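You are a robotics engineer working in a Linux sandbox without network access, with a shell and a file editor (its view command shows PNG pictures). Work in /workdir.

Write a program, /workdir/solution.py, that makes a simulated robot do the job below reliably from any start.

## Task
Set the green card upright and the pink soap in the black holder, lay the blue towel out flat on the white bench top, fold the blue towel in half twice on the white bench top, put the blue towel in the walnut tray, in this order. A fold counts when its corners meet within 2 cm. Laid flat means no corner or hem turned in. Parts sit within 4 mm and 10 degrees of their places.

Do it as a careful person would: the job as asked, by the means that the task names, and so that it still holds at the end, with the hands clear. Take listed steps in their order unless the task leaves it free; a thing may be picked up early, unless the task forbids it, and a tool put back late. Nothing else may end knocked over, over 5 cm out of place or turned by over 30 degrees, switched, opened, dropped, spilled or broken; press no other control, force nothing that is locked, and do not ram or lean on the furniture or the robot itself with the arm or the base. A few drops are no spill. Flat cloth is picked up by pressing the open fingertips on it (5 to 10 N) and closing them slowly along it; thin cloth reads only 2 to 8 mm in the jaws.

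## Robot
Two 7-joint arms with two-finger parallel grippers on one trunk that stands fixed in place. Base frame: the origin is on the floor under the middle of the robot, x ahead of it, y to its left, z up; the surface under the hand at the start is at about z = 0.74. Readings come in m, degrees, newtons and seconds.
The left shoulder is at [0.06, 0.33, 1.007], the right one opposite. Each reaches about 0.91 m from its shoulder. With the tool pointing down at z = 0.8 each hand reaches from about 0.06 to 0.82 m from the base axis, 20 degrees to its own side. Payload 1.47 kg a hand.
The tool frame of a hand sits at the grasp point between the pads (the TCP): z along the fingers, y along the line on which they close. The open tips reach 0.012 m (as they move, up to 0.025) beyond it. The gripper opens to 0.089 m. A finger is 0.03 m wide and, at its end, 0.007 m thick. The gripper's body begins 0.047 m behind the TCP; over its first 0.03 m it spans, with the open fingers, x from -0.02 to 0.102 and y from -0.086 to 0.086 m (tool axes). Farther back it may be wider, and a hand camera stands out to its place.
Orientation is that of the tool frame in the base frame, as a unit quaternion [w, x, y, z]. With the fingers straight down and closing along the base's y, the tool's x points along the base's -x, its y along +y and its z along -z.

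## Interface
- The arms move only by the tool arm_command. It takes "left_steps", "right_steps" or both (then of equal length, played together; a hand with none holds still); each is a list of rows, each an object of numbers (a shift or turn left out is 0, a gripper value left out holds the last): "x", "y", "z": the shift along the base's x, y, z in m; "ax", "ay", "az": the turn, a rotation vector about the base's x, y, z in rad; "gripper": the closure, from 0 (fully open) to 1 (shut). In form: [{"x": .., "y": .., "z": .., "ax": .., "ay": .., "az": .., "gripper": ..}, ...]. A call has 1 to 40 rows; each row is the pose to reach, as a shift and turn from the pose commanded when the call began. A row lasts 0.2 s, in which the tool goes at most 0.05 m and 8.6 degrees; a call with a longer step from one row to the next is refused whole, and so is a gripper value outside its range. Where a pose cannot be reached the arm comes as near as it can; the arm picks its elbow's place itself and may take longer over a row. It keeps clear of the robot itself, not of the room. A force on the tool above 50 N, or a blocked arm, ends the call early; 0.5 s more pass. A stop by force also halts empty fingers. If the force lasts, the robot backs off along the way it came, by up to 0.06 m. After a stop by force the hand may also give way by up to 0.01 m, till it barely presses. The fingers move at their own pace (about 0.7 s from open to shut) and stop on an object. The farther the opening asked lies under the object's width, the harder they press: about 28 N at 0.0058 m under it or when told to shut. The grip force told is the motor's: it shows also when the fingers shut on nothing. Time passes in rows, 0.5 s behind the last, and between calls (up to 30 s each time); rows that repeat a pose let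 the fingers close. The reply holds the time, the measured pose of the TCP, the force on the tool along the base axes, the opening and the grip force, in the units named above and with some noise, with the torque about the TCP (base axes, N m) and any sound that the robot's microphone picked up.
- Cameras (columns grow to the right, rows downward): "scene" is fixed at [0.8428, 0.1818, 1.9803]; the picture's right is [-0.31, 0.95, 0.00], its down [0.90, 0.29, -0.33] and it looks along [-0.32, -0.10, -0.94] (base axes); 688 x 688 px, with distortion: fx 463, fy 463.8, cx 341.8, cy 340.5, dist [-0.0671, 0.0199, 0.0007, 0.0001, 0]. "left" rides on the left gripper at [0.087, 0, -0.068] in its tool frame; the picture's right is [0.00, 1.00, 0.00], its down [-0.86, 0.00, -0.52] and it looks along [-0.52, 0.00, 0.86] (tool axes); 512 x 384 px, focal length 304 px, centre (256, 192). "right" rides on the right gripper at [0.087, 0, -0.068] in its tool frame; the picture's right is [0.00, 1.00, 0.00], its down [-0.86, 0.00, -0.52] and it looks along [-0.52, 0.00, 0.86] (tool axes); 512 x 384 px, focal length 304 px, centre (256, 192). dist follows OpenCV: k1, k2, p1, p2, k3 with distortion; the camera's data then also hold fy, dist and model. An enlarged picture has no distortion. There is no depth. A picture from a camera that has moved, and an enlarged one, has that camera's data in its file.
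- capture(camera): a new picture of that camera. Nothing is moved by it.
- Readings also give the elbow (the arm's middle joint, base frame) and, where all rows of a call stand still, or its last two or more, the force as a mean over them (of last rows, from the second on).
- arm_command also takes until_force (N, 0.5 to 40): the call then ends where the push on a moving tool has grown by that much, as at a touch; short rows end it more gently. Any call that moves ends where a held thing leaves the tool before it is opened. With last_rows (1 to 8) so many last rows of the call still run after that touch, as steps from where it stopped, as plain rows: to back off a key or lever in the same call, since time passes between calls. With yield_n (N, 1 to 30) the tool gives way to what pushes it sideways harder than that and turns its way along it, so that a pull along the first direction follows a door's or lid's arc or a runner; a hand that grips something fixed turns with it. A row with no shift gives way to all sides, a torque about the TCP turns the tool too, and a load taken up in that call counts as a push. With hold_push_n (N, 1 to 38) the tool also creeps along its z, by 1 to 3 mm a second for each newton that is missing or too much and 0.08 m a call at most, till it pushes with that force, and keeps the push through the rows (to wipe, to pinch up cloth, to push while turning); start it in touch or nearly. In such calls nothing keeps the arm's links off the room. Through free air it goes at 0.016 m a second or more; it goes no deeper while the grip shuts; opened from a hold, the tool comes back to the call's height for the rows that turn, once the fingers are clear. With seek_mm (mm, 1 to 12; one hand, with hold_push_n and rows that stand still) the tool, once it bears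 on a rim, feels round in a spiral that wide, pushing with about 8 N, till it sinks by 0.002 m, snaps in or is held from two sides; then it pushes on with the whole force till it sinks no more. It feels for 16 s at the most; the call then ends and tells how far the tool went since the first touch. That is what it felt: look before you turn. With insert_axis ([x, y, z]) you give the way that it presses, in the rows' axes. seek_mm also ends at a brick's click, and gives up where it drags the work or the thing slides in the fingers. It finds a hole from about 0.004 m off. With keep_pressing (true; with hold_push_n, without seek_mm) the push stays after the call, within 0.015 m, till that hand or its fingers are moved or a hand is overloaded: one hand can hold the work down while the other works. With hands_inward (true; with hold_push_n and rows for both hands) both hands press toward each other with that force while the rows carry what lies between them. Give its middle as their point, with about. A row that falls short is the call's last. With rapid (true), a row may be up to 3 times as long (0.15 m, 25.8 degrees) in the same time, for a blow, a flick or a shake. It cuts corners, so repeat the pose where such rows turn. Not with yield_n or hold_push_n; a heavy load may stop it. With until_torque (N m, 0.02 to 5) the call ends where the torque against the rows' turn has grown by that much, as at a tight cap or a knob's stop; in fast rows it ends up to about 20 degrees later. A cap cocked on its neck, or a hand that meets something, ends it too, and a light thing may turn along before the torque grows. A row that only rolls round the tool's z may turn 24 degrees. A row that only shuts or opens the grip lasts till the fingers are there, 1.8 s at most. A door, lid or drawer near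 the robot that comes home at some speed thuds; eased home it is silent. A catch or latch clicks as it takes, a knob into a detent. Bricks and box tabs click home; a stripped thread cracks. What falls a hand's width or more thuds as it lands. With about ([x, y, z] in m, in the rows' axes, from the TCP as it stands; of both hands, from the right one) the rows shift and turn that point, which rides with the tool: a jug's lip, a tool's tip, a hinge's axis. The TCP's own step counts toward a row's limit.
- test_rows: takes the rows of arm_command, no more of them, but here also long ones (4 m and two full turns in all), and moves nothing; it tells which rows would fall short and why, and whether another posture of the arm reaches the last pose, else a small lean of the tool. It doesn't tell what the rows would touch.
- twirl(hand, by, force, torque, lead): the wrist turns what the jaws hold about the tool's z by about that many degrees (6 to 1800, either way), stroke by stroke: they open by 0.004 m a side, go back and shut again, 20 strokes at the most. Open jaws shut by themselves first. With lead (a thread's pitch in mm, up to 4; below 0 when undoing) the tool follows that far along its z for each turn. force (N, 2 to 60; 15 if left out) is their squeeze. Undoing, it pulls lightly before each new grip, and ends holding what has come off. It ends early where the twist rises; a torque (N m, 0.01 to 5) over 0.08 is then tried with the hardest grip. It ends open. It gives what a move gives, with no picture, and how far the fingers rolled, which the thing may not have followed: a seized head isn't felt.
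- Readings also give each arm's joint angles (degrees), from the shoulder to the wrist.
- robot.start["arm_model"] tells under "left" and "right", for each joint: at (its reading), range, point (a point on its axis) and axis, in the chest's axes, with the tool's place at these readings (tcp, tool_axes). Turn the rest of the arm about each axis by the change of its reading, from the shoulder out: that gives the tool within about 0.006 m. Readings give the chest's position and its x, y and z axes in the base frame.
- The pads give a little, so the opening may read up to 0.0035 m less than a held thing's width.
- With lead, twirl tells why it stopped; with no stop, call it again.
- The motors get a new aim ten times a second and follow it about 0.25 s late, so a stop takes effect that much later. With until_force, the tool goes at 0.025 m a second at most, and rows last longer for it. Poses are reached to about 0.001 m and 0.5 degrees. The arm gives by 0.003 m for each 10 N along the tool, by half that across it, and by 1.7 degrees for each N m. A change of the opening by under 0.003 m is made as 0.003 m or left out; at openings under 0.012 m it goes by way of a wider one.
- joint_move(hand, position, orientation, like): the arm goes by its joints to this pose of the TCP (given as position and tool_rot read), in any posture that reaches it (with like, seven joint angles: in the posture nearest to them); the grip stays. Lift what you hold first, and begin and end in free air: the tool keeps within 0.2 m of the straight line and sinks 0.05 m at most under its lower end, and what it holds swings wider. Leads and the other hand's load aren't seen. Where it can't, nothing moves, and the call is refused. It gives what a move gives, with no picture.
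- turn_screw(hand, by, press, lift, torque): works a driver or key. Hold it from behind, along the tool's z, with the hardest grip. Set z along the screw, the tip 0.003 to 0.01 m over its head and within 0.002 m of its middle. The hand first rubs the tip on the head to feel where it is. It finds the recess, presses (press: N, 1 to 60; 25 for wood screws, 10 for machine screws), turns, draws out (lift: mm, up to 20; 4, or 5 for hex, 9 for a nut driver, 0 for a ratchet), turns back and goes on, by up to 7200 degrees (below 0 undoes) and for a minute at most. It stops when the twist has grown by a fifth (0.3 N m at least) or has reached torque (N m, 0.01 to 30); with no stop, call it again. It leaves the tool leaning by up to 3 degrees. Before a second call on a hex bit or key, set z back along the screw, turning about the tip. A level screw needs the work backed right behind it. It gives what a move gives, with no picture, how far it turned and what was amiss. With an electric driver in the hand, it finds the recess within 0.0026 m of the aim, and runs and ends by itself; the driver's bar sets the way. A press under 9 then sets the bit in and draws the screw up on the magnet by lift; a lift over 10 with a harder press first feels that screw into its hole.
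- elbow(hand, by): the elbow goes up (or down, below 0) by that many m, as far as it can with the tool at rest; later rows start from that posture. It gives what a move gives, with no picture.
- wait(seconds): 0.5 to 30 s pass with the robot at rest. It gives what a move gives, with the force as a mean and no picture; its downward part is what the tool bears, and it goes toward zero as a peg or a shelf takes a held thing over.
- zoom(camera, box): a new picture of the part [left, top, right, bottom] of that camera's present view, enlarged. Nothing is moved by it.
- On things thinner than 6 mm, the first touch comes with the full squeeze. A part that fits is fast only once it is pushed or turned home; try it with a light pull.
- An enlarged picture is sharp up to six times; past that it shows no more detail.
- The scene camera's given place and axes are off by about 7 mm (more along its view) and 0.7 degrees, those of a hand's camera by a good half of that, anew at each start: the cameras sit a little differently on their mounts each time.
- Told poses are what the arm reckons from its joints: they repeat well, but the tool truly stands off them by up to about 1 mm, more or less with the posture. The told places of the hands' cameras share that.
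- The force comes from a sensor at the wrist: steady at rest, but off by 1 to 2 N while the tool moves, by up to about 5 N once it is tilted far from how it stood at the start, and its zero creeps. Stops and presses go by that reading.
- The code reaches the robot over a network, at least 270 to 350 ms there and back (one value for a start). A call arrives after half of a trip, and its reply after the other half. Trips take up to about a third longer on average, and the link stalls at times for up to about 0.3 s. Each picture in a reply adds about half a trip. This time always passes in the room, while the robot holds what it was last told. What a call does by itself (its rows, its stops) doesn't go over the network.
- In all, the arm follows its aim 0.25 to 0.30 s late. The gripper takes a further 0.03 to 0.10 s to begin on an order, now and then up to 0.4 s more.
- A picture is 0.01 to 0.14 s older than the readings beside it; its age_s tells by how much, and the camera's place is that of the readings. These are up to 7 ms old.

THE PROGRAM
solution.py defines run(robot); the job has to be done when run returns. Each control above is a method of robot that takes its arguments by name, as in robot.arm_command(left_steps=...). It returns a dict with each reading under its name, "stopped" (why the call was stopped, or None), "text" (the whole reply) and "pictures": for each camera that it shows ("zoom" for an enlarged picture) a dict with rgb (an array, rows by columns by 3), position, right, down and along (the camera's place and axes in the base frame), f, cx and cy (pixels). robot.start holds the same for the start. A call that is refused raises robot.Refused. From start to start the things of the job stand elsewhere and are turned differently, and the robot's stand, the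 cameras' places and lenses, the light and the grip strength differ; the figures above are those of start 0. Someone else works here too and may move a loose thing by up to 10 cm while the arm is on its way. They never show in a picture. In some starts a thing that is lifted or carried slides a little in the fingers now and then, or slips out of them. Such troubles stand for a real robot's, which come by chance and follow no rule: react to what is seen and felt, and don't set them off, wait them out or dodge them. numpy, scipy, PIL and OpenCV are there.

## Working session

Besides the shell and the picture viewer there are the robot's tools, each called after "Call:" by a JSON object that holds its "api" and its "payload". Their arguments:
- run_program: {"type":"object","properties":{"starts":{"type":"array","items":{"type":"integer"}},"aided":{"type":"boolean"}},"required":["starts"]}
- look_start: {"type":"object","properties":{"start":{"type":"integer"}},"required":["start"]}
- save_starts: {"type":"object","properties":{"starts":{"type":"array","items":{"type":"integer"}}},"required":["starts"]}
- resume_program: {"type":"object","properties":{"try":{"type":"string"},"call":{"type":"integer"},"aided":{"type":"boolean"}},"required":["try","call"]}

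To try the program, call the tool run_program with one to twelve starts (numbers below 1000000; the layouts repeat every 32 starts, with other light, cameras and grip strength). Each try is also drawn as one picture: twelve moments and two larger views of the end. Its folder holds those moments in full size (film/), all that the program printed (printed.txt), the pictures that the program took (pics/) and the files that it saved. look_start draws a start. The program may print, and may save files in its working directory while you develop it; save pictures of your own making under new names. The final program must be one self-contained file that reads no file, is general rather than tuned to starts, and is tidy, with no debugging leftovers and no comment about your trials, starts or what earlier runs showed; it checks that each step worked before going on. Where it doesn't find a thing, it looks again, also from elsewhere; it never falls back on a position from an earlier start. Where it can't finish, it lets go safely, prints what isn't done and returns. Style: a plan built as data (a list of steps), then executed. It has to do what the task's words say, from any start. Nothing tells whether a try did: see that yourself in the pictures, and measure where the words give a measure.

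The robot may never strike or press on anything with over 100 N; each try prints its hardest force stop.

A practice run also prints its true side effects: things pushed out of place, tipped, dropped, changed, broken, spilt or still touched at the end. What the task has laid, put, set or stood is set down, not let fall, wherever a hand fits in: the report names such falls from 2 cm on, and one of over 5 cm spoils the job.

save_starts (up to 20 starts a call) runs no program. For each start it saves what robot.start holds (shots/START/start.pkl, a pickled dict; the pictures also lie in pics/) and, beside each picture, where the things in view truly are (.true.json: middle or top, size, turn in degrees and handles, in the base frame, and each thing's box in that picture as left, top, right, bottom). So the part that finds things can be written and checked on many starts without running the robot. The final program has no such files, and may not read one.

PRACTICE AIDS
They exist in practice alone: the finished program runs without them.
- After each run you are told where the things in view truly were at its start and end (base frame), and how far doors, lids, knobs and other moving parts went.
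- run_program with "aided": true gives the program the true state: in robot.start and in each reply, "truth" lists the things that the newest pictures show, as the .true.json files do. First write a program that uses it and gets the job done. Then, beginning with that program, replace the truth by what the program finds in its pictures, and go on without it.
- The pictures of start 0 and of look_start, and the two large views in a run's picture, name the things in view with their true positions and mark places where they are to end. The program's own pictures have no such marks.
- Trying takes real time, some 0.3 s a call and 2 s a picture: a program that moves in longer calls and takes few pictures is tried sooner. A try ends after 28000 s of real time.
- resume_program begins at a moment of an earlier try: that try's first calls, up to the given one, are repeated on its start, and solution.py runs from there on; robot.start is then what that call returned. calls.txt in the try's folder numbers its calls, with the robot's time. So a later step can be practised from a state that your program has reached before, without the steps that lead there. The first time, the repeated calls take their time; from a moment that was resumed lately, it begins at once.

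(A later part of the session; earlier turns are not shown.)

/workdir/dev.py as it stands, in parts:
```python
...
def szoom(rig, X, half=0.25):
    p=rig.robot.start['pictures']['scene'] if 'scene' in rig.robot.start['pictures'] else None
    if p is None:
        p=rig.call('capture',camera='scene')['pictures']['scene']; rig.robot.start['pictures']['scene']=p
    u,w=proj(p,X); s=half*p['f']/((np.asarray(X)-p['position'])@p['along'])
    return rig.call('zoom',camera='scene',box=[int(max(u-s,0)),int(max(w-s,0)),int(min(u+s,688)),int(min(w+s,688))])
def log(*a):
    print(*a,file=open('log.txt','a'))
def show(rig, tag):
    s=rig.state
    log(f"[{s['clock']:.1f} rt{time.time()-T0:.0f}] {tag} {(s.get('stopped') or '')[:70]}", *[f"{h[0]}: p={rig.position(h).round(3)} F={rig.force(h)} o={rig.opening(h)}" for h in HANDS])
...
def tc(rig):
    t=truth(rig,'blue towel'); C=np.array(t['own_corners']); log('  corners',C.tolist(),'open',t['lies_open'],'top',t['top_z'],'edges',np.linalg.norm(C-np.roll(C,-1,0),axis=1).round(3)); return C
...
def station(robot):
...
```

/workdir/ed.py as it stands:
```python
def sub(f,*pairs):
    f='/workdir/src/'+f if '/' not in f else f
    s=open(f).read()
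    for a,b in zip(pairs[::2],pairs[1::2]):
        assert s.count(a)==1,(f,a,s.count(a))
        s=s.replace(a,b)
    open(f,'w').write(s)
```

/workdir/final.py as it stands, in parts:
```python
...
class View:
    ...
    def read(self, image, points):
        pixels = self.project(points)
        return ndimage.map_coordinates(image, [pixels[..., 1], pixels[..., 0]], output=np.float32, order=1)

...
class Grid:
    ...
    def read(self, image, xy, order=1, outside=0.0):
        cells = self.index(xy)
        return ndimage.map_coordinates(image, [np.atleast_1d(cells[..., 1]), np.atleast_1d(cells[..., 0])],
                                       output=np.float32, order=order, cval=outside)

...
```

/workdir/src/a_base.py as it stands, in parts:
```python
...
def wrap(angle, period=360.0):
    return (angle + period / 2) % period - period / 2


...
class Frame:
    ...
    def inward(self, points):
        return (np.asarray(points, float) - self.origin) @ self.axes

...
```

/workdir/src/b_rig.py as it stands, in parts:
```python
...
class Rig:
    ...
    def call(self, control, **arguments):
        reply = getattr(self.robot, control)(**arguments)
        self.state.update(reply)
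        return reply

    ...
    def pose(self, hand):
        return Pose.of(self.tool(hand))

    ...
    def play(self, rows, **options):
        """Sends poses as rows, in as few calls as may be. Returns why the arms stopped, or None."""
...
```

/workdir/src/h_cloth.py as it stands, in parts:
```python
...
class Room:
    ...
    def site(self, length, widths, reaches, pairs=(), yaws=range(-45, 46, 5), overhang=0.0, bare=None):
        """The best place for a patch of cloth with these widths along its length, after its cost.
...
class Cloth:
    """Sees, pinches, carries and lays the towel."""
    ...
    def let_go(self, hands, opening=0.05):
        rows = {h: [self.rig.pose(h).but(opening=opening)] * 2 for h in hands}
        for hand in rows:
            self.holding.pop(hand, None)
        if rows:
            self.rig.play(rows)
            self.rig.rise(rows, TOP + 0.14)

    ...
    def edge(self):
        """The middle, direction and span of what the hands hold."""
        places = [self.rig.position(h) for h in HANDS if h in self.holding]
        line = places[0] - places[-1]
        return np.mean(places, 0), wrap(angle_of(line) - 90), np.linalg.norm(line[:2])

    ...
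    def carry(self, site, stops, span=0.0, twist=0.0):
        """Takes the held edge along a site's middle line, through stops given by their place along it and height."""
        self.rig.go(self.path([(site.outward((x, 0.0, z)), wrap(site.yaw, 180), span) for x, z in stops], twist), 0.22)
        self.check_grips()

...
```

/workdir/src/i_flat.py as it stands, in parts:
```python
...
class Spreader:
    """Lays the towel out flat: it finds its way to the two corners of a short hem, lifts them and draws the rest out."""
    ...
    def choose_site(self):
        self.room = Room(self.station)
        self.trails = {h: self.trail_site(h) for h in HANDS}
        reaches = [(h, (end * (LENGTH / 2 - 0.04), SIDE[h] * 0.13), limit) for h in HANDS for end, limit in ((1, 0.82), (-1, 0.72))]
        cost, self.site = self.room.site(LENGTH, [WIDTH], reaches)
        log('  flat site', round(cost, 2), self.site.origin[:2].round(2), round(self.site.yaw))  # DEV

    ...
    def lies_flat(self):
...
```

```bash
cd /workdir; cat src/j_fold.py src/k_plan.py
```

```text
# ---------------------------------------------------------------- folding the towel and putting it away

class Folder:
    """Folds the near end of the flat towel onto the far end, then its right side onto its left, and puts it in the tray."""

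    DRAG = 0.01               # how far a fold draws the lower layers towards the crease
    SPRING = (0.041, 0.058)   # how far an edge springs forward when it is let go, in the first and the second fold
    SKEW = 0.005              # the upper half is laid to the left by part of what the second crease takes up
    TILT = 14.0               # with this tilt one fingertip is on the bench and the other on the pile
    BITE = 0.08               # the opening at which the folded towel is taken
    FLOOR = 0.005             # the height of the tray's floor
    MEET = 0.018              # how far apart corners may look that meet
    LIFT = [(0.04, 0.075, -10)]
    LAY = [(0.21, 0.075, -38), (0.1, 0.075, -38), (0.06, 0.045, -35), (0.047, 0.022, -10)]

    def __init__(self, cloth):
        self.cloth, self.rig, self.station, self.eyes = cloth, cloth.rig, cloth.station, cloth.eyes
        self.overhang = 0.0

    def arch(self, starts, ends, shares, leans):
        """Poses on the arches along which the hands turn cloth over; they come upright on the way, but for `leans`."""
        paths = {h: [] for h in starts}
        for (hand, start), share in product(starts.items(), shares):
            way = ends[hand] - start.position
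            position = (start.position + way * (share + (1 - math.cos(math.pi * share)) / 2) / 2
                        + UP * 0.35 * np.linalg.norm(way) * math.sin(math.pi * share))
            lean = (1 - share) * start.lean + share * leans.get(hand, 0.0)
            paths[hand].append(self.cloth.passable(hand, start.but(position=position, lean=lean)))
        return paths

    def turn_over(self, bases, aim, z, leans):
        """Carries the held edge over to two corners and lets go where `aim` says. Returns the corners as seen on the way."""
        starts = {h: self.rig.pose(h) for h in HANDS}
        self.rig.go(self.arch(starts, aim(bases), np.linspace(0.1, 0.7, 6), leans), 0.12)
        self.cloth.check_grips()
        seen = {h: self.cloth.close_look(h, corner, z, 0.05) for h, corner in bases.items()}
        if not any(seen.values()):
            raise Trouble("the towel's corners are not where they were")
        bases = {h: seen[h] or bases[h].moved(seen[other(h)].tip - bases[other(h)].tip) for h in HANDS}
        self.rig.go(self.arch(starts, aim(bases), (0.8, 0.9, 1.0), leans), 0.08)
        self.cloth.check_grips()
        dev_over(self, bases)  # DEV
        self.cloth.let_go(HANDS)
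        return bases

    def pull(self, corners, way):
        """The shift by which the flat towel is drawn in by its near hem, so that the folds are in reach and have room."""
        room, (near_left, near_right, far_right, far_left) = Room(self.station), (corner.tip for corner in corners)
        space = partial(room.grid.read, room.space)
        cloth = np.linspace(np.linspace(near_left, near_right, 15), np.linspace(far_left, far_right, 15), 21)

        def cost(shift):
            moved, swept = cloth + shift, min(space(cloth + share * shift).min() for share in np.linspace(0.2, 1, 5))
            far, reach = moved[-1, :, 0].max(), np.linalg.norm(moved[10, [-1, 0]] - list(room.shoulders.values()), axis=1)
            return (100 * (max(0.004 - swept, 0) + max(0.19 - moved[0, :, 0].min(), 0) + max(0.05 - room.bench.margin(moved[10]).min(), 0))
                    + 10 * max(0.045 - space(moved[10:, -1]).min(), 0) + 2 * max(0.03 - space(moved[10:, 0]).min(), 0)
                    + max(far - 0.605, 4 * (0.605 - far)) + 2 * max(reach.max() - 0.72, 0) + abs(shift @ across(way)))

        return min((back * (side * across(way) - way) for back in np.arange(0, 0.25, 0.01) for side in np.linspace(-0.24, 0.24, 13)), key=cost)

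    def first_fold(self):
        near_left, near_right, far_right, far_left = corners = self.cloth.sheet(TOP + 0.005)[1]
        hem, way = unit(near_right.tip - near_left.tip), direction(self.cloth.yaw)
        self.cloth.take_corners({"left": near_left, "right": near_right}, {"left": hem, "right": -hem})
        span, pull = self.cloth.edge()[2], self.pull(corners, way)
        log('  pull', (pull @ way).round(3), (pull @ across(way)).round(3))  # DEV
        self.rig.go({h: [self.cloth.passable(h, self.rig.pose(h).but(at_height(pull * share, 0.0), z=TOP + 0.025))
                         for share in (0.1, 0.55, 1.0)] for h in HANDS}, 0.15)

        def aim(bases):
            side = unit(bases["left"].tip - bases["right"].tip)
            centre = (bases["left"].tip + bases["right"].tip) / 2 + self.SPRING[0] * across(side) + self.SKEW * side
            side = direction(angle_of(side) + math.degrees(self.SKEW / 0.2))
            return {h: at_height(centre + SIDE[h] * span / 2 * side, TOP + 0.017) for h in HANDS}

        shift = pull - way * self.DRAG
        self.cloth.centre = self.cloth.centre + shift + way * LENGTH / 4
        self.turn_over({"left": far_left.moved(shift), "right": far_right.moved(shift)}, aim, TOP + 0.005, {})

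    def side_pinches(self, near, far, lean, swing):
        """The two grips on the right side of the once folded towel.

        The far one takes both layers. The near one, by the crease, may be swung round and lean away from the other."""
        hem = unit(near.tip - far.tip)
        inward, line = across(-hem), direction(angle_of(-hem) + swing)
        return [Pinch(near.tip - 0.028 * hem + 0.019 * inward, line, tilt=lean * line, height=0.013, sweep=0.021 * across(line)),
                Pinch(far.tip + 0.022 * hem + 0.017 * inward, hem, tilt=self.TILT * inward, height=0.017, sweep=0.021 * inward)]

    def share_out(self, near, far, way):
        """For the second fold: the near and the far hand, the near one's lean and swing, and which way round each is."""
        options = []
        for hands, lean, swing in product((HANDS, HANDS[::-1]), range(0, 33, 8), X.get('swings', (0, -20, -40, 20))):
            pinches = dict(zip(hands, self.side_pinches(near, far, lean, swing)))
            costs, facings = zip(*(self.cloth.approach(h, pinch) for h, pinch in pinches.items()))
            starts = {h: self.cloth.pose_for(h, pinches[h], facing) for h, facing in zip(hands, facings)}
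            paths = self.arch(starts, {h: start.position + at_height(0.21 * way, 0.04) for h, start in starts.items()},
                              (0.0, 0.5, 1.0), {hands[0]: pinches[hands[0]].tilt})
            stages = [dict(zip(hands, poses)) for poses in zip(*paths.values())]
            stages.append({h: self.rig.leaning(h, start.but(z=TOP + 0.13)) for h, start in starts.items()})
            cost = (sum(costs) + abs(swing) / 15 + sum(self.cloth.effort(h, path[-1]) for h, path in paths.items())
                    + 600 * max(0.035 - min(self.rig.gap(stage, False) for stage in stages), 0)
                    + 40 * max(-min(self.rig.gap(stage) for stage in stages), 0))
            options.append((cost, hands, (lean, swing), dict(zip(hands, facings))))
        log('  second fold', min(options, key=lambda option: option[0]))  # DEV
        return min(options, key=lambda option: option[0])[1:]

    def second_fold(self):
        self.cloth.make_room(self.right_side(), 0.028)
        near_left, near_right, far_right, far_left = self.cloth.sheet(TOP + 0.01)[1]
        way = across(direction(self.cloth.yaw))
        (near, far), style, facings = self.share_out(near_right, far_right, way)
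        self.cloth.hover(dict(zip((near, far), self.side_pinches(near_right, far_right, *style))), facings)
        closer = [self.cloth.close_look(h, corner, TOP + 0.008) for h, corner in ((near, near_right), (far, far_right))]
        if not closer[1]:
            raise Trouble("a corner of the towel is not where it was")
        closer[0] = closer[0] or near_right.moved(closer[1].tip - far_right.tip)
        pinches = dict(zip((near, far), self.side_pinches(*closer, *style)))
        self.cloth.pinch(pinches, facings)
        span = self.cloth.edge()[2]

        def aim(bases):
            hem = unit(bases[near].tip - bases[far].tip)
            place = bases[far].tip + 0.02 * hem + self.SPRING[1] * across(hem)
            return {far: at_height(place, TOP + 0.06), near: at_height(place + span * hem, TOP + 0.06)}

        shift = way * self.DRAG / 2
        self.cloth.centre = self.cloth.centre + shift + way * WIDTH / 4
        bases = {near: near_left.moved(shift), far: far_left.moved(shift)}
        base = self.turn_over(bases, aim, TOP + 0.01, {near: pinches[near].tilt})[far]
        corner = far_left.moved(base.tip - far_left.tip)
        self.overhang = ((self.cloth.layers(far, corner, TOP + 0.015)[1] - base.tip) @ way).max()
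        log('  overhang %.1f' % (self.overhang * 1000))  # DEV
        self.smooth(corner, 0.0)

    def smooth(self, corner, floor):
        """Walks the top layer out to the open corner with two fingertips, in strokes, till it follows no further."""
        along = direction(self.cloth.yaw)
        way, lags = across(along), [1.0, 1.0]

        def stroke(top):
            return Pinch(top - 0.027 * along - 0.034 * way, -along, 0.042, 4.0, height=floor + 0.018)

        _, facing, hand = min((*self.cloth.approach(h, stroke(corner.tip)), h) for h in HANDS)
        for _ in range(6):
            self.cloth.hover({hand: stroke(corner.tip - 0.01 * way)}, {hand: facing})
            top, outer = self.cloth.layers(hand, corner, TOP + floor + 0.018)
            lags.append(((outer - top) @ way).max())
            if lags[-1] < 0.009 or lags[-1] > lags[-2 if lags[-1] < 0.012 else -3] - 0.003:
                break
            self.cloth.walk(hand, stroke(top), facing, min(lags[-1] - 0.003, 0.016) * way)
            corner = corner.moved(outer[1] - corner.tip)

    def spread(self, corner, z):
        """How far apart the layers' tips are at a corner."""
        tips = np.vstack(self.cloth.layers("scene", corner, z))
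        return distance_matrix(tips, tips).max()

    def folded(self, sides, open_corners, z):
        """Whether the towel has its near, right, far and left side of these lengths, and its corners meet."""
        outline, corners = self.cloth.sheet(z)
        tips = np.array([corner.tip for corner in corners])
        lengths, filled = np.linalg.norm(tips - np.roll(tips, -1, 0), axis=1), outline.area / cv2.contourArea(tips.astype(np.float32))
        log('  sides', (lengths * 1000).round(1), 'filled %.3f yaw %.0f' % (filled, self.cloth.yaw), tips.mean(0).round(3))  # DEV
        dev_measure(self, tips)  # DEV
        log('  plain', outline.plain)  # DEV
        return (np.all(np.abs(lengths - sides) < 0.02) and 0.94 < filled < 1.16 and outline.plain
                and all(self.spread(corners[index], z) < self.MEET for index in open_corners))

    def folded_once(self):
        """Whether the first fold is good, and leaves room for the fingers beside it."""
        if not self.folded((0.295, 0.215, 0.3, 0.215), (2, 3), TOP + 0.01):
            return False
        room = Room(self.station)
        return not self.cloth.tray_slid or room.grid.read(room.space, self.right_side()).min() > 0.018

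    def right_side(self):
        _, near, far, _ = self.cloth.sheet(TOP + 0.01)[1]
        return np.linspace(near.tip, far.tip, 12)

    def folded_twice(self, floor=0.0):
        return self.folded((0.14, 0.217, 0.14, 0.217), (3,), TOP + floor + 0.018) and self.overhang < 0.014

    def crease_pinch(self, towel):
        """The grip on the middle of the second crease: one finger holds the pile down while the other pushes the crease up."""
        along, inward = towel.axes[:2, :2].T
        return Pinch(towel.origin[:2] + (self.BITE / 2 - 0.008) * inward, -along, self.BITE, 10.0,
                     self.TILT * inward, 0.015, (self.BITE - 0.02) / 2 * inward)

    def bed(self, towel):
        """Where the middle of the crease is to lie in the tray."""
        tray = self.station.where(TRAY)
        return Frame.level(tray.origin, towel.yaw + wrap(tray.yaw - towel.yaw, 180)) @ Frame.level((0.0, -WIDTH / 4, 0.0), 0)

    def carrying(self, hand, facing, towel, stops):
        """Poses of the hand that holds the crease, each by its distance from the place of the crease, its height and its lean."""
        return [self.rig.leaning(hand, Pose(towel.outward((0.0, y, z)), towel.yaw + facing - 180, lean * towel.axes[:2, 1]),
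                                 towel.axes[:2, 0]) for y, z, lean in stops]

    def take_crease(self):
        """Pinches all layers of the folded towel at its second crease. Returns the hand and where the crease lies."""
        _, near, far, _ = (corner.tip for corner in self.cloth.sheet(TOP + 0.015)[1])
        towel, options = Frame.level(at_height((near + far) / 2, TOP), angle_of(far - near)), []
        for hand in HANDS:
            cost, facing = self.cloth.approach(hand, self.crease_pinch(towel))
            path = self.carrying(hand, facing, towel, self.LIFT) + self.carrying(hand, facing, self.bed(towel), self.LAY)
            options.append((cost + sum(self.cloth.effort(hand, pose) for pose in path) + 3 * (hand == "left"), hand, facing))
        log('  carrier', options)  # DEV
        _, hand, facing = min(options)
        self.cloth.hover({hand: self.crease_pinch(towel)}, {hand: facing})
        outline = Outline(self.eyes.look(hand), towel.origin, 0.08, TOP + 0.015)
        edge = towel.inward(np.insert(outline.border[outline.known], 2, TOP, axis=1))
        edge = edge[(np.abs(edge[:, 0]) < 0.04) & (np.abs(edge[:, 1]) < 0.025), 1]
        if len(edge) < 8:
            raise Trouble("the towel's crease is not where it was")
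        towel.origin += np.median(edge) * towel.axes[:, 1]
        self.cloth.pinch({hand: self.crease_pinch(towel)}, {hand: facing})
        if self.rig.opening(hand) < 0.012:
            self.spread_crease(hand, towel)
            raise Trouble("the fingers hold only some of the layers")
        return hand, towel

    def spread_crease(self, hand, towel):
        """Lets go of the crease the way it was taken."""
        pose, travel = self.rig.pose(hand), self.BITE - 0.02
        self.rig.play({hand: [pose.but(-towel.axes[:, 1] * share * travel / 2, opening=0.02 + share * travel)
                              for share in (0.25, 0.5, 0.75, 1.0)]})
        self.cloth.let_go([hand], self.BITE)

    def put_away(self):
        """Lays the folded towel in the tray, crease first; the fingers lean so that the hanging layers do not shift."""
        hand, towel = self.take_crease()
        path = partial(self.carrying, hand, self.cloth.holding[hand])
        self.rig.go({hand: path(towel, self.LIFT) + path(self.bed(towel), self.LAY[:1])}, 0.12)
        self.cloth.check_grips()
        self.station.look_again(TRAY)
        self.rig.go({hand: path(self.bed(towel), self.LAY)}, 0.08)
        self.cloth.check_grips()
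        self.cloth.centre, self.cloth.yaw = self.station.where(TRAY).origin[:2], self.bed(towel).yaw
        self.spread_crease(hand, self.bed(towel))
        self.smooth(self.cloth.sheet(TOP + 0.02)[1][3], self.FLOOR)

    def in_tray(self):
        self.station.look_again(TRAY)
        border = np.insert(self.cloth.look(TOP + 0.02).border, 2, TOP, axis=1)
        over = (np.abs(self.station.where(TRAY).inward(border)) - TRAY.size / 2)[:, :2].max()
        log('  over the rim', round(over * 1000, 1))  # DEV
        return over < -0.004 and self.folded_twice(self.FLOOR)


# ---------------------------------------------------------------- the plan

class Step(NamedTuple):
    words: str
    act: Callable
    check: Callable
    tries: int
    builds_on_last: bool = False
    lasts: Callable = None


def plan(fitter, spreader, folder):
    return [Step("get ready", fitter.station.prepare, fitter.station.ready, 3),
            Step("set the green card upright in the black holder", partial(fitter.place, CARD_PART),
                 partial(fitter.seated, CARD_PART), 10, lasts=partial(fitter.in_holder, CARD_PART)),
            Step("set the pink soap in the black holder", partial(fitter.place, SOAP_PART),
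                 partial(fitter.seated, SOAP_PART), 10, lasts=partial(fitter.in_holder, SOAP_PART)),
            Step("lay the blue towel out flat", spreader.spread, spreader.lies_flat, 20),
            Step("fold the blue towel in half", folder.first_fold, folder.folded_once, 7, builds_on_last=True),
            Step("fold the blue towel in half again", folder.second_fold, folder.folded_twice, 6, builds_on_last=True),
            Step("put the blue towel in the walnut tray", folder.put_away, folder.in_tray, 6, builds_on_last=True)]


def attempt(action):
    """What an action returns, or None where it went wrong."""
    try:
        return action()
    except Exception as trouble:
        log('TROUBLE', trouble if isinstance(trouble, Trouble) else traceback.format_exc())  # DEV
        print("trouble:", trouble)
        return None


def execute(steps, station, cloth):
    """Works through the steps, going back as far as a failure has undone them. Returns those that are left."""
    index, tries = 0, [0] * len(steps)
    index = dev_begin(station, cloth)  # DEV
    while index < len(steps) and tries[index] < steps[index].tries:
        step = steps[index]
        tries[index] += 1
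        dev_step(station, cloth, index, step)  # DEV
        attempt(step.act)
        attempt(cloth.put_down)
        attempt(station.survey)
        if attempt(step.check):
            index += 1
        else:
            log('FAILED', step.words)  # DEV
            while steps[index].builds_on_last and not attempt(steps[index - 1].check):
                index -= 1
        index = next((i for i, done in enumerate(steps[:index]) if done.lasts and not attempt(done.lasts)), index)
    return steps[index:]


def run(robot):
    station = Station(robot)
    fitter, cloth = Fitter(station), Cloth(station)
    left = execute(plan(fitter, Spreader(cloth), Folder(cloth)), station, cloth)
    for action in (fitter.put_back, cloth.put_down, station.park):
        attempt(action)
    dev_end(station, cloth, left)  # DEV
    for step in left:
        print("not done:", step.words)
```

```bash
cd /workdir; cat src/f_station.py src/e_outline.py; cat lg.sh sheet.py ed.py
```

```text
# ---------------------------------------------------------------- the workplace

class Station:
    """The robot at the bench, with what it knows of the things there."""

    LEVELS = {HOLDER: TOP, CARD: TOP + 0.008, SOAP: TOP, TRAY: TOP}

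    def __init__(self, robot):
        self.rig = Rig(robot)
        self.eyes = Eyes(self.rig, robot.start["pictures"])
        self.bench = Bench(self.eyes.whole["scene"])
        self.things, self.held, self.pinching, self.gauged = {}, self.rig.loads, {}, set()
        self.last_view = self.sighted = None
        self.clutter = self.heap = np.zeros((0, 2))

    def rest(self, hand, back=0.0):
        """A pose that leaves the view free and keeps off the walls."""
        side = 1 if hand == "left" else -1
        y = float(np.clip(0.52 * side, self.bench.low[1] - 0.1, self.bench.high[1] - 0.02))
        position = np.array([0.30 - back if abs(y) > 0.48 else 0.34 - back / 2, y, 1.0 + back])
        busy = hand in self.held or hand in self.pinching
        return Pose(position, self.rig.chain[hand].azimuth(position), opening=None if busy else 0.04)

    def park(self, hands=HANDS, back=0.0):
        goals = {h: self.rest(h, back) for h in hands if self.rig.miss(h, self.rest(h, back)) > 0.4}
        if goals:
            self.rig.move({h: self.rig.route(h, goal, TOP + 0.14)[::2] for h, goal in goals.items()})
        for hand, goal in goals.items():
            if self.rig.miss(hand, goal) > 0.4 or abs(self.rig.joints(hand)[2]) > 25 and goal.opening:
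                self.rig.unwind(hand, goal)

    def prepare(self):
        """Parks the arms, looks the bench over and gauges the hand cameras."""
        for hand in HANDS:
            self.rig.unwind(hand, self.rest(hand))
        view = self.eyes.look("scene")
        self.bench = Bench(view)
        self.eyes.balance("scene", view, self.level_points(self.bench.low, self.bench.high))
        self.survey()
        for hand in sorted(set(HANDS) - self.gauged):
            self.gauge(hand)

    def ready(self):
        return len(self.gauged) == len(HANDS)

    @staticmethod
    def level_points(low, high, count=30):
        return np.array([(x, y, TOP) for x, y in product(*np.linspace(low, high, count).T)])

    def survey(self):
        """Finds the things, the towel and whatever else stands on the bench, with the scene camera."""
        self.park()
        found, clutter, heap = {}, [], []
        for start in (0.0, 0.58):
            low = self.bench.low + [0.0, start]
            view = self.eyes.look("scene", self.level_points(low, low + [0.62, 0.81], 2))
            for shape in set(self.LEVELS) - {load for load, _ in self.held.values()}:
                frame = shape.find(view, self.level(shape), self.bench)
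                if frame and (shape not in found or view.inside(view.project(shape.corners(frame))).all()):
                    found[shape] = frame
            grid = Grid(low, low + [0.69, 0.81], 0.006)
            cloth = grid.from_above(view, TOP + 0.01, blueness(view))[0] > 0.5
            cloth = ndimage.binary_opening(cloth, iterations=3)
            odd = np.maximum(darkness(view), np.hypot(view.red, view.blue) / 0.3).astype(np.float32)
            odd = (grid.from_above(view, TOP + 0.02, odd)[0] > 0.5) & ~ndimage.binary_dilation(cloth, iterations=3)
            clutter.append(grid.places(ndimage.binary_opening(ndimage.binary_closing(odd))))
            heap.append(grid.places(cloth))
        log('  survey', {s.name[-4:]: (f.origin[:2] * 1000).round().astype(int).tolist() for s, f in found.items()})  # DEV
        self.things.update(found)
        self.clutter, self.heap = np.vstack(clutter), np.vstack(heap)
        if self.sighted and HOLDER in found:
            self.align(found[HOLDER], self.sighted)
        self.sighted = None
        self.clutter = self.clutter[self.bench.margin(self.clutter) > 0.03]
        for shape in set(self.things) - {CARD}:
            local = self.things[shape].inward(np.insert(self.clutter, 2, TOP, axis=1))[:, :2]
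            self.clutter = self.clutter[np.any(np.abs(local) > shape.size[:2] / 2 + 0.022, axis=1)]

    def align(self, seen, measured):
        """Shifts the scene camera, and all that it told, so that it agrees with a hand camera."""
        shift = at_height(measured.origin - seen.origin, 0.0)
        if np.linalg.norm(self.eyes.offset["scene"] + shift) < 0.05:
            self.eyes.offset["scene"] = self.eyes.offset["scene"] + shift
            self.things = {shape: Frame(frame.origin + shift, frame.axes) for shape, frame in self.things.items()}
            self.bench.low, self.clutter, self.heap = (xy + shift[:2] for xy in (self.bench.low, self.clutter, self.heap))

    def obstacles(self, but=()):
        """Points on everything hard that stands on the bench."""
        points = [shape.points(frame) for shape, frame in self.things.items() if shape not in but]
        return np.vstack(points + [np.insert(self.clutter, 2, TOP + z, axis=1) for z in (0.02, 0.07)])

    def free_spots(self, hand, room, but=()):
        """Places in easy reach with that much bare bench around them, the nearest to the hand first."""
        spots = self.level_points(self.bench.low, self.bench.high, 60)[:, :2]
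        taken = np.vstack([self.obstacles(but)[:, :2], self.heap])
        space = np.minimum(KDTree(taken).query(spots)[0], self.bench.margin(spots))
        if TRAY in self.things:
            space[np.linalg.norm(spots - self.things[TRAY].origin[:2], axis=1) < 0.15] = 0.0
        reach = np.linalg.norm(spots - self.rig.chain[hand].shoulder[:2], axis=1)
        cost = 20 * np.maximum(room - space, 0) + 20 * np.maximum(np.abs(reach - 0.48) - 0.21, 0)
        return spots[np.argsort(cost + np.linalg.norm(spots - self.rig.position(hand)[:2], axis=1))]

    def gauge(self, hand):
        for attempt, spot in enumerate(self.free_spots(hand, 0.11)[:120:30]):
            heading = self.rig.chain[hand].azimuth(spot) + 40 * attempt
            pose = Pose(at_height(spot + 0.02 * direction(heading), TOP + 0.035), heading, opening=MAX_OPENING)
            self.rig.travel({hand: self.rig.leaning(hand, pose)})
            view = self.eyes.look(hand)
            if self.eyes.gauge(hand, view):
                self.eyes.balance(hand, view, self.level_points(spot - 0.05, spot + 0.05))
                self.gauged.add(hand)
                return self.park([hand])
        raise Trouble(f"the {hand} camera does not see its fingertips")

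    def level(self, shape):
        """The height on which a thing stands."""
        seats = {CARD: Holder.SLOT, SOAP: Holder.RECESS}
        if shape in seats and shape in self.things and HOLDER in self.things:
            if np.all(np.abs(self.things[HOLDER].inward(self.things[shape].origin)[:2]) < HOLDER.size[:2] / 2):
                return TOP + seats[shape][2]
        return self.LEVELS[shape]

    def sight(self, hand, shape):
        """Looks for a thing with a hand's camera, first closely and then widely."""
        last = self.things.get(shape)
        for part in [shape.corners(last, 0.03), None] if last else [None]:
            view = self.last_view = self.eyes.look(hand, part)
            if hand in self.held:
                load, grip = self.held[hand]
                view.hide(load.corners(self.rig.tool(hand) @ grip, 0.002))
            frame = shape.find(view, self.level(shape), self.bench, last)
            if frame:
                return frame
        return None

    def search(self, shape):
        """Looks for a thing again: with the arms further back, then from above with each hand."""
        others = dict(self.things)
        others.pop(shape, None)
        for back in (0.0, 0.1):
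            self.park(back=back)
            for low in self.level_points(self.bench.low, self.bench.low + [0.2, 0.9], 2)[:, :2].tolist() + [None]:
                part = None if low is None else self.level_points(low, np.add(low, 0.5), 2)
                frame = shape.find(self.eyes.look("scene", part), self.LEVELS[shape], self.bench)
                if frame:
                    self.things = {**others, shape: frame}
                    return
        self.things = others
        for y in np.linspace(self.bench.high[1] - 0.25, self.bench.low[1] + 0.25, 5):
            hand = "left" if y > 0 else "right"
            self.park([other(hand)])
            pose = Pose((self.bench.low[0] + 0.1, y, 1.05), 180.0 if y > 0 else -180.0)
            pose = pose.but(heading=self.rig.chain[hand].azimuth(pose.position) + 160 * np.sign(y))
            self.rig.move({hand: self.rig.route(hand, self.rig.leaning(hand, pose), 1.0)})
            frame = self.sight(hand, shape)
            if frame:
                self.things[shape] = frame
                return
        raise Trouble(f"the {shape.name} is not to be seen")

    def look_again(self, shape):
        """Follows a thing that may have been moved."""
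        last = self.where(shape)
        view = self.eyes.look("scene", shape.corners(last, 0.11))
        self.things[shape] = shape.find(view, self.level(shape), self.bench, last) or last
        log('  again', shape.name, ((self.things[shape].origin - last.origin) * 1000).round(), self.things[shape] is last)  # DEV

    def where(self, shape):
        if shape not in self.things:
            self.search(shape)
        return self.things[shape]

    def home_in(self, hand, shape, hover):
        """Hovers over a thing till the hand's camera finds it where it was expected."""
        for _ in range(6):
            expected = self.where(shape)
            self.park([other(hand)])
            self.rig.travel({hand: hover(expected)}, TOP + 0.15)
            frame = self.sight(hand, shape)
            if not frame:
                del self.things[shape]
                continue
            if not self.eyes.offset["scene"].any():
                self.align(expected, frame)
            self.things[shape] = frame
            self.sighted = frame if shape is HOLDER else None
            swing = abs(wrap(frame.yaw - expected.yaw, shape.period))
            if np.linalg.norm(frame.origin - expected.origin) < 0.008 and swing < 4:
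                return frame
        raise Trouble(f"the {shape.name} does not stay in view")


# ---------------------------------------------------------------- the towel's silhouette

LENGTH, WIDTH = 0.44, 0.295


class Corner:
    """A corner of a silhouette, with the straight edges that leave it."""

    def __init__(self, tip, edges, lengths=(0.1, 0.1), blunt=0.0):
        self.tip, self.edges = np.array(tip, float), np.array(edges, float)
        self.lengths, self.blunt, self.covered = np.array(lengths), blunt, 0.0
        self.inward = unit(self.edges.sum(0))
        self.angle = math.degrees(math.acos(np.clip(self.edges[0] @ self.edges[1], -1.0, 1.0)))

    def moved(self, shift):
        return Corner(self.tip + shift, self.edges)

    @property
    def doubt(self):
        """Near 0 for a free corner of the cloth itself; above 2 for what is more likely made by a fold."""
        return (((self.angle - 90) / 11) ** 2 + (max(self.blunt - 0.002, 0) / 0.002) ** 2
                + np.sum(np.maximum(0.045 - self.lengths, 0) / 0.012) + self.covered)


class Outline:
    """The silhouette of the blue cloth, seen from above."""

    STEP = 0.002

    def __init__(self, view, centre, half, z=TOP + 0.005):
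        self.grid = grid = Grid(np.asarray(centre)[:2] - half, np.asarray(centre)[:2] + half, max(0.001, half / 280))
        blue, seen = grid.from_above(view, z, blueness(view))
        self.seen = seen & (grid.from_above(view, z, view.clear)[0] > 0)
        self.light = np.log(grid.from_above(view, z, view.colour[..., 2])[0] + 1.0)
        labels, count = ndimage.label(ndimage.binary_opening((cv2.GaussianBlur(blue, (0, 0), 0.7) > 0.5) & seen))
        sizes = np.bincount(labels.ravel(), minlength=2)[1:]
        self.mask = ndimage.binary_fill_holes(labels == np.argmax(sizes) + 1)
        self.area = self.mask.sum() * grid.cell ** 2
        self.points = grid.places(self.mask)[::7]
        self.border = self.trace() if self.area > 4e-4 else np.zeros((0, 2))

    def trace(self):
        contour = max(cv2.findContours(self.mask.astype(np.uint8), cv2.RETR_EXTERNAL, cv2.CHAIN_APPROX_NONE)[0], key=len)
        line = self.grid.place(contour[::1 if cv2.contourArea(contour, True) > 0 else -1, 0])
        line = ndimage.gaussian_filter1d(line, 1.0, axis=0, mode="wrap")
        run = np.r_[0.0, np.cumsum(np.linalg.norm(np.diff(line, axis=0), axis=1))]
        return np.column_stack([np.interp(np.arange(0.0, run[-1], self.STEP), run, part) for part in line.T])

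    @cached_property
    def known(self):
        """Which points of the border are the cloth's edge, and not that of something in front."""
        clear = ndimage.binary_erosion(self.seen, iterations=4).astype(np.float32)
        return self.grid.read(clear, self.border, order=0) > 0.5

    def edge(self, index, sense):
        """The straight stretch of border that leaves a point: a point on it, its direction and its length."""
        order = (index + sense * np.arange(2, min(250, len(self.border) // 2))) % len(self.border)
        points, count = self.border[order], 5
        while count < len(points) and self.known[order[count]]:
            chord = points[count] - points[0]
            if np.abs((points[:count] - points[0]) @ across(unit(chord))).max() > 0.0008 + 0.03 * np.linalg.norm(chord):
                break
            count += 1
        near = points[:min(max(count - 2, 4), 22)]
        way = np.linalg.svd(near - near.mean(0))[2][0]
        return near.mean(0), way * np.sign(way @ (near[-1] - near[0])), (count + 1) * self.STEP

    def sheet(self, yaw):
        """The silhouette's four extreme corners, near left, near right, far right and far left as seen along `yaw`."""
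        way = direction(yaw + wrap(cv2.minAreaRect(self.border.astype(np.float32))[2] - yaw, 90))
        tips = [self.border[np.argmax(self.border @ (x * way + y * across(way)))] for x, y in ((-1, 1), (-1, -1), (1, -1), (1, 1))]
        return [Corner(tip, (unit(tips[i - 3] - tip), unit(tips[i - 1] - tip))) for i, tip in enumerate(tips)]

    def steepness(self, blur):
        """By what share the brightness changes in a millimetre; it is high where one layer ends on another."""
        return ndimage.gaussian_gradient_magnitude(self.light, blur / self.grid.cell) * 0.001 / self.grid.cell

    @property
    def plain(self):
        """Whether no edge of a turned corner or a pleat runs across the top."""
        inner = ndimage.distance_transform_edt(self.mask) * self.grid.cell > 0.036
        return inner.any() and np.percentile(self.steepness(0.0012)[inner & self.seen], 99.5) < 0.03

    def layers(self, inward):
        """At the open corner of a pile: the tip of the top layer, and the tips that stand out furthest."""
        reach = round(0.055 / self.grid.cell)
        cells = np.dstack(np.mgrid[-reach:reach + 1, -reach:reach + 1][::-1])
        depth = np.linalg.norm(cells, axis=2)
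        wedge = ((cells @ inward >= 0.8 * depth) & (depth <= reach)).astype(np.float32)
        steep = self.steepness(0.0008)
        labels = ndimage.label(~self.mask | (steep > max(0.035, 4 * np.median(steep[self.mask]))), np.ones((3, 3)))[0]
        rough = ((labels > 0) & (np.bincount(labels.ravel())[labels] > 12)).astype(np.float32)
        smooth = self.grid.places(self.mask & (cv2.filter2D(rough, -1, wedge, borderType=cv2.BORDER_CONSTANT) < 3.5))
        if not len(smooth):
            raise Trouble("the top layer of the towel is not smooth")
        outer = [self.border[np.argmin(self.border @ direction(angle_of(inward) + swing))] for swing in (-25, 0, 25)]
        return smooth[np.argmin(smooth @ inward)], np.array(outer)

    @cached_property
    def corners(self):
        """The outward corners, the likeliest to be the cloth's own first."""
        if len(self.border) < 40:
            return []
        before, after = self.border - np.roll(self.border, 5, 0), np.roll(self.border, -5, 0) - self.border
        bend = np.degrees(np.arctan2(before[:, 0] * after[:, 1] - before[:, 1] * after[:, 0], np.sum(before * after, 1)))
        inner = ndimage.binary_erosion(self.mask, iterations=round(0.006 / self.grid.cell))
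        places, steep = self.grid.places(inner), self.steepness(0.0015)[inner]
        found = []
        for index in np.flatnonzero((bend > 40) & (bend == ndimage.maximum_filter1d(bend, 11, mode="wrap"))):
            if not self.known[(index + np.arange(-5, 6)) % len(bend)].all():
                continue
            (a, first, reach), (b, second, other_reach) = self.edge(index, 1), self.edge(index, -1)
            if abs(first @ second) > 0.87:
                continue
            tip = a + first * np.linalg.solve(np.column_stack([first, -second]), b - a)[0]
            corner = Corner(tip, (first, second), (reach, other_reach), np.linalg.norm(self.border - tip, axis=1).min())
            near = np.linalg.norm(places - tip, axis=1) < 0.048
            corner.covered = min(3.0, 30 * np.mean(steep[near] > 0.03)) if near.any() else 3.0
            found.append(corner)
        return sorted(found, key=lambda corner: corner.doubt)
#!/bin/bash
# lg.sh RUN [starts]
r=$1; shift
for d in runs/${r}_start*; do s=${d##*start}; if [ $# -gt 0 ] && ! [[ " $* " == *" $s "* ]]; then continue; fi; echo "== $s"; grep -v -E '^(in hand|   err|lowered|true up)' $d/log.txt | sed -E 's/F=\[[^]]*\] //g; s/ +/ /g; s/; the commanded.*one//' | cut -c1-${W:-170}; done
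import sys,glob
from mont import *
pat=sys.argv[1:]; fs=[]
H=int(pat.pop(0)); cols=int(pat.pop(0))
for p in pat: fs+=[f for f in sorted(glob.glob(p)) if '/000_' not in f]
ims=[cv2.imread(f) for f in fs]
ims=[cv2.resize(i,(int(i.shape[1]*H/i.shape[0]),H),interpolation=cv2.INTER_AREA) for i in ims]
mont(ims,'v/a.png',cols,1,[f.split('/')[1].split('start')[-1]+':'+f.split('/')[-1][:-4] for f in fs])
def sub(f,*pairs):
    f='/workdir/src/'+f if '/' not in f else f
    s=open(f).read()
    for a,b in zip(pairs[::2],pairs[1::2]):
        assert s.count(a)==1,(f,a,s.count(a))
        s=s.replace(a,b)
    open(f,'w').write(s)
```

```bash
cd /workdir; W=150 ./lg.sh 113 6 9 12 | grep -E '==|CK|flat\?|TRUE|stretched|HELD|pair|second|pinched' | head -90; cat solution.py; sed -n 100,125p runs/113_start6/calls.txt | cut -c1-150
```

```text
== 12
[0 rt0] CK 0 STEP 0 get ready
[21 rt19] CK 13 STEP 1 set the green card upright in the 
[72 rt59] CK 41 STEP 2 set the pink soap in the black hol
[140 rt117] CK 84 STEP 3 lay the blue towel out flat
 pair 99 []
[164.9 rt142] pinched lean [0] l: p=[ 0.32 -0.025 0.746] o=0.0141 r: p=[ 0.3 -0.52 0.999] o=0.0399
 HELD l #3 d41 o13.5
 TRAIL 98 second l #3 open 0.44 q3 18 D r0.05 z 3 in 17 - | B r0.35 z 3 in 8 dbt 0.1 | C r0.42 z 4 in 1 dbt 0.2
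 second 5.0 [6.5 5. 7.4 6.6]
[195.5 rt202] pinched lean [0] l: p=[0.793 0.038 0.78 ] o=0.0033 r: p=[ 0.481 -0.055 0.743] o=0.0072
 HELD l #3 d43 o3.3 r #0 d19 o6.3
[206.1 rt227] stretched 0.341 stopped in row 6 (right hand): the force on the tool changed by as muc l: p=[0.224 0.028 1.2 ] o=0.0033 r: p=[ 0.254 -0.
 TRAIL 114 second r #0 open 0.75 q3 -2 D r0.21 z 4 in 1 dbt 3.7 | B r0.34 z38 in 1 dbt11.5 | C r0.35 z10 in 12 - 
 second 17.4 [32.8 17.4]
 TRAIL 117 second r #0 open 0.41 q3 21 D r0.19 z 3 in 26 - | B r0.28 z 3 in 8 dbt 5.2 | C r0.46 z 3 in 5 dbt 0.0
 second 6.2 [ 6.2 30.8]
[247.7 rt318] pinched lean [4] l: p=[ 0.667 -0.056 0.743] o=0.0048 r: p=[ 0.237 -0.097 0.78 ] o=0.0063
 HELD r #0 d18 o6.3 l #2 d19 o4.8
[261.1 rt352] stretched 0.484 stopped in row 15 (right hand): the force on the tool changed by as mu l: p=[0.217 0.099 1.2 ] o=0.0048 r: p=[ 0.26 -0.3
 TRAIL 132 second l #2 open 0.57 q3 -1 D r0.24 z 3 in 2 dbt 0.0 | B r0.40 z 3 in 2 dbt 0.1 | C r0.51 z 5 in 4 dbt 2.7
 second 0.5 [0.5 2.2]
[289.8 rt418] pinched lean [0] l: p=[0.347 0.08 0.766] o=0.0048 r: p=[ 0.513 -0.077 0.743] o=0.0057
 HELD l #2 d14 o4.8 r #3 d16 o5.1
[299.6 rt442] stretched 0.229 stopped in row 4 (right hand): the force on the tool changed by as muc l: p=[ 0.228 -0.028 1.2 ] o=0.0048 r: p=[ 0.248 -
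 flat? [ -1. 2. -20. -69. -42. -28.] 0.985 1.043
 TRUE open 0.91 top 0.773
[316 rt469] CK 149 STEP 3 lay the blue towel out flat
 pair 1.4 [ 1.4 9.7 41.8 144.9]
[333.6 rt489] pinched lean [0, 0] l: p=[ 0.355 -0.003 0.743] o=0.006 r: p=[ 0.339 -0.257 0.743] o=0.0048
 HELD l #1 d23 o5.1 r #0 d17 o4.8
[344.3 rt516] stretched 0.263 stopped in row 5 (right hand): the force on the tool changed by as muc l: p=[ 0.231 -0.011 1.201] o=0.0051 r: p=[ 0.254 
 flat? [ -4. -36. 0. -32. -24. -34.] 0.985 1.021
 TRUE open 0.93 top 0.76
[363 rt541] CK 169 STEP 3 lay the blue towel out flat
 pair 1.9 [1.9]
[381.1 rt567] pinched lean [0, 0] l: p=[0.325 0.002 0.743] o=0.0057 r: p=[ 0.353 -0.251 0.743] o=0.0081
 HELD l #2 d19 o5.1 r #3 d18 o6.9
[391.4 rt592] stretched 0.265 stopped in row 5 (left hand): the force on the tool changed by as much l: p=[ 0.231 -0.011 1.2 ] o=0.0051 r: p=[ 0.254 -
 flat? [-2. 3. -6. 3. -1. 1.] 0.992 1.027
 TRUE open 1.0 top 0.748
[412 rt622] CK 189 STEP 4 fold the blue towel in half
[425.4 rt634] pinched lean [0, 0] l: p=[ 0.32 -0.008 0.743] o=0.006 r: p=[ 0.343 -0.265 0.743] o=0.0057
[444 rt672] TRUE top-base L,R [[-2, 9], [5, 13]] z [13, 9, 3, 3] open 0.52
[444 rt674] CK 209 STEP 5 fold the blue towel in half again
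 second fold (np.float64(44.27715662193192), ('left', 'right'), 6, {'left': 180, 'right': 180})
[462.0 rt691] pinched lean [41, 14] l: p=[ 0.463 -0.231 0.753] o=0.0093 r: p=[ 0.619 -0.22 0.754] o=0.0237
[495 rt757] TRUE layers [[0, 0], [-16, -50], [121, -65], [116, -88]] z [2, 3, 3, 6] # [1, 2, 3, 0] SPREAD 145.6 open 0.23 top 0.824
[495 rt758] TRUE layers [[0, 0], [-15, -50], [121, -65], [116, -88]] z [2, 3, 3, 6] # [1, 2, 3, 0] SPREAD 145.6 open 0.23 top 0.824
 flat? [-165. -241. -195. -220. -271. -313.] 0.985 1.245
[495 rt759] TRUE layers [[0, 0], [-15, -50], [121, -64], [117, -87]] z [2, 3, 3, 6] # [1, 2, 3, 0] SPREAD 145.6 open 0.23 top 0.824
[495 rt759] CK 233 STEP 3 lay the blue towel out flat
== 6
[0 rt0] CK 0 STEP 0 get ready
[27 rt21] CK 13 STEP 1 set the green card upright in the 
[78 rt63] CK 39 STEP 2 set the pink soap in the black hol
[121 rt96] CK 60 STEP 3 lay the blue towel out flat
 pair 27.1 [27.1]
[143.0 rt123] pinched lean [0] l: p=[0.521 0.426 0.743] o=0.0077 r: p=[ 0.3 -0.521 1.001] o=0.0403
 HELD l #2 d21 o6.4
 TRAIL 72 second l #2 open 0.47 q3 -8 D r0.08 z 3 in 31 - | B r0.25 z 3 in 7 - | C r0.49 z 3 in 3 dbt 2.6
 second 11.8 [12.3 11.8]
[164.7 rt168] pinched lean [0] l: p=[0.459 0.534 0.78 ] o=0.0064 r: p=[0.429 0.077 0.743] o=0.0061
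 HELD l #2 d22 o6.4 r #0 d21 o5.1
[178.0 rt197] stretched 0.499 l: p=[0.337 0.471 1.199] o=0.0064 r: p=[ 0.252 -0.021 1.2 ] o=0.0048
 TRAIL 87 second l #2 open 0.59 q3 17 D r0.25 z11 in 8 dbt 0.1 | B r0.39 z 3 in 9 dbt 0.1 | C r0.50 z14 in 1 dbt 4.9
 second 1.2 [2.8 1.2]
[211.5 rt262] pinched lean [0] l: p=[0.649 0.389 0.765] o=0.0064 r: p=[0.528 0.189 0.743] o=0.0077
 HELD l #2 d19 o6.4 r #3 d14 o6.4
[222.2 rt284] stretched 0.263 stopped in row 7 (right hand): the force on the tool changed by as muc l: p=[0.318 0.354 1.2 ] o=0.0064 r: p=[0.271 0.09
 flat? [ 2. -25. 2. -30. -27. -15.] 0.985 1.014
 TRUE open 0.93 top 0.761
[237 rt307] CK 103 STEP 3 lay the blue towel out flat
 pair 1.6 [1.6]
[258.6 rt332] pinched lean [0, 0] l: p=[0.41 0.334 0.743] o=0.007 r: p=[0.361 0.087 0.743] o=0.008
 HELD l #1 d18 o6.4 r #0 d24 o7.0
[268.7 rt353] stretched 0.262 stopped in row 5 (left hand): the force on the tool changed by as much l: p=[0.317 0.357 1.2 ] o=0.0064 r: p=[0.272 0.09
 flat? [ 3. -30. 2. -26. -16. -27.] 0.985 1.017
 TRUE open 0.93 top 0.76
[283 rt376] CK 121 STEP 3 lay the blue towel out flat
 pair 1.6 [1.6]
[303.7 rt404] pinched lean [0, 0] l: p=[0.409 0.346 0.743] o=0.0077 r: p=[0.368 0.091 0.743] o=0.0051
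 HELD l #2 d17 o6.7 r #3 d20 o5.1
[314.1 rt430] stretched 0.263 stopped in row 5 (left hand): the force on the tool changed by as much l: p=[0.318 0.357 1.2 ] o=0.0064 r: p=[0.272 0.09
 flat? [ 4. -26. 3. -26. -22. -17.] 0.985 1.015
 TRUE open 0.94 top 0.76
[335 rt460] CK 141 STEP 3 lay the blue towel out flat
 pair 1.4 [1.4]
[354.7 rt494] pinched lean [0, 0] l: p=[0.404 0.333 0.743] o=0.007 r: p=[0.364 0.08 0.743] o=0.0058
 HELD l #1 d17 o6.7 r #0 d23 o5.1
exec(open('/workdir/dev.py').read())
MAXBACK=0
100 237.4 s arm_command
101 237.8 s zoom
102 238.5 s zoom
103 239.2 s zoom
104 241.6 s zoom
105 247.1 s arm_command
106 247.4 s zoom
107 247.9 s zoom
108 250.8 s arm_command
109 258.6 s arm_command
110 261.2 s arm_command
111 262.7 s elbow
112 263.1 s capture
113 266.8 s arm_command
114 268.7 s arm_command
115 274.7 s arm_command
116 276.4 s arm_command
117 278.0 s arm_command
118 282.6 s arm_command
119 283.1 s zoom
120 283.8 s zoom
121 284.6 s zoom
122 287.1 s zoom
123 292.5 s arm_command
124 292.9 s zoom
125 293.5 s zoom
```

```bash
cd /workdir; python3 - <<'E'
from ed import sub
sub('src/j_fold.py',"X.get('swings', (0, -20, -40, 20))","(0, -20, -40, 20)")
E
cat >> dev.py <<'E'
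def held_towel(robot):
    st,_=station(robot); c=Cloth(st); S=Spreader(c); rig=st.rig; S.choose_site()
    yaw=c.edge.__func__.__get__(c)() if False else None
    c.holding.update(left=0,right=0); yaw=c.edge()[1]
    for h in HANDS: c.holding[h]=0 if abs(wrap(rig.pose(h).heading-yaw+90*SIDE[h]))<90 else 180
    log('holding',c.holding,c.edge()); return st,c,S
def both(rig):
    for h in HANDS: rig.call('capture',camera=h)
E
cat > solution.py <<'E'
exec(open('/workdir/dev.py').read())
CK='113_start6/ck_103'
def run(robot):
    st,c,S=held_towel(robot); rig=st.rig; span=c.edge()[2]
    start, end = S.site.inward(c.edge()[0])[0], LENGTH / 2 - 0.04
    both(rig)
    c.carry(S.site,[(start + 0.01, 0.43), (start + 0.12, 0.395), (start + 0.2, 0.33), (end - 0.05, 0.06), (end, 0.02)],span-0.006)
    both(rig); szoom(rig,c.edge()[0],0.16); tc(rig); show(rig,'down')
    rig.play({h:[rig.pose(h).but(opening=0.05)]*2 for h in HANDS}); both(rig); szoom(rig,c.edge()[0],0.16); tc(rig)
    c.let_go(HANDS); both(rig)
    c.centre, c.yaw = S.site.origin[:2], wrap(S.site.yaw, 180)
    log(S.lies_flat())
E
```

```text
(no output)
```

Call:
{"api": "resume_program", "payload": {"try": "113_start6", "call": 114, "aided": true}}

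```text
start 6: the program ran to its end; ended at 294 s after 16 calls; force stops 0; side effects: none; picture: runs/119_start6/film.png
truly, at the start (base frame, m): black holder middle [0.438, 0.737, 0.755], turned -2.0 degrees; green card middle [0.573, 0.628, 0.783], turned -68.0 degrees; pink soap middle [0.443, 0.549, 0.749], turned 114.0 degrees; blue towel middle [0.423, 0.304, 0.759], its own corners [[0.36, 0.277, 0.743], [0.473, 0.202, 0.743], [0.539, 0.447, 0.743], [0.292, 0.318, 0.764]], 32% lying open; white bench top top [0.629, 0.25, 0.74], turned -90.0 degrees; tray top [0.485, -0.129, 0.745], turned -101.0 degrees; walnut tray middle [0.485, -0.129, 0.752], turned -101.0 degrees; cream card middle [0.612, 0.643, 0.783], turned -68.0 degrees; oak card rack middle [0.612, 0.643, 0.751], turned -68.0 degrees; red card middle [0.65, 0.659, 0.783], turned -68.0 degrees
truly, at the end (base frame, m): black holder middle [0.438, 0.737, 0.755], turned -2.0 degrees; green card middle [0.44, 0.769, 0.791], turned 177.0 degrees; pink soap middle [0.438, 0.72, 0.765], turned -2.0 degrees; blue towel middle [0.58, 0.182, 0.744], its own corners [[0.719, 0.003, 0.751], [0.764, 0.296, 0.752], [0.39, 0.368, 0.743], [0.342, 0.075, 0.743]], 94% lying open; white bench top top [0.629, 0.25, 0.74], turned -90.0 degrees; tray top [0.485, -0.129, 0.745], turned -101.0 degrees; cream card middle [0.611, 0.643, 0.783], turned -68.0 degrees; oak card rack middle [0.611, 0.643, 0.751], turned -68.0 degrees; red card middle [0.65, 0.659, 0.783], turned -68.0 degrees
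```

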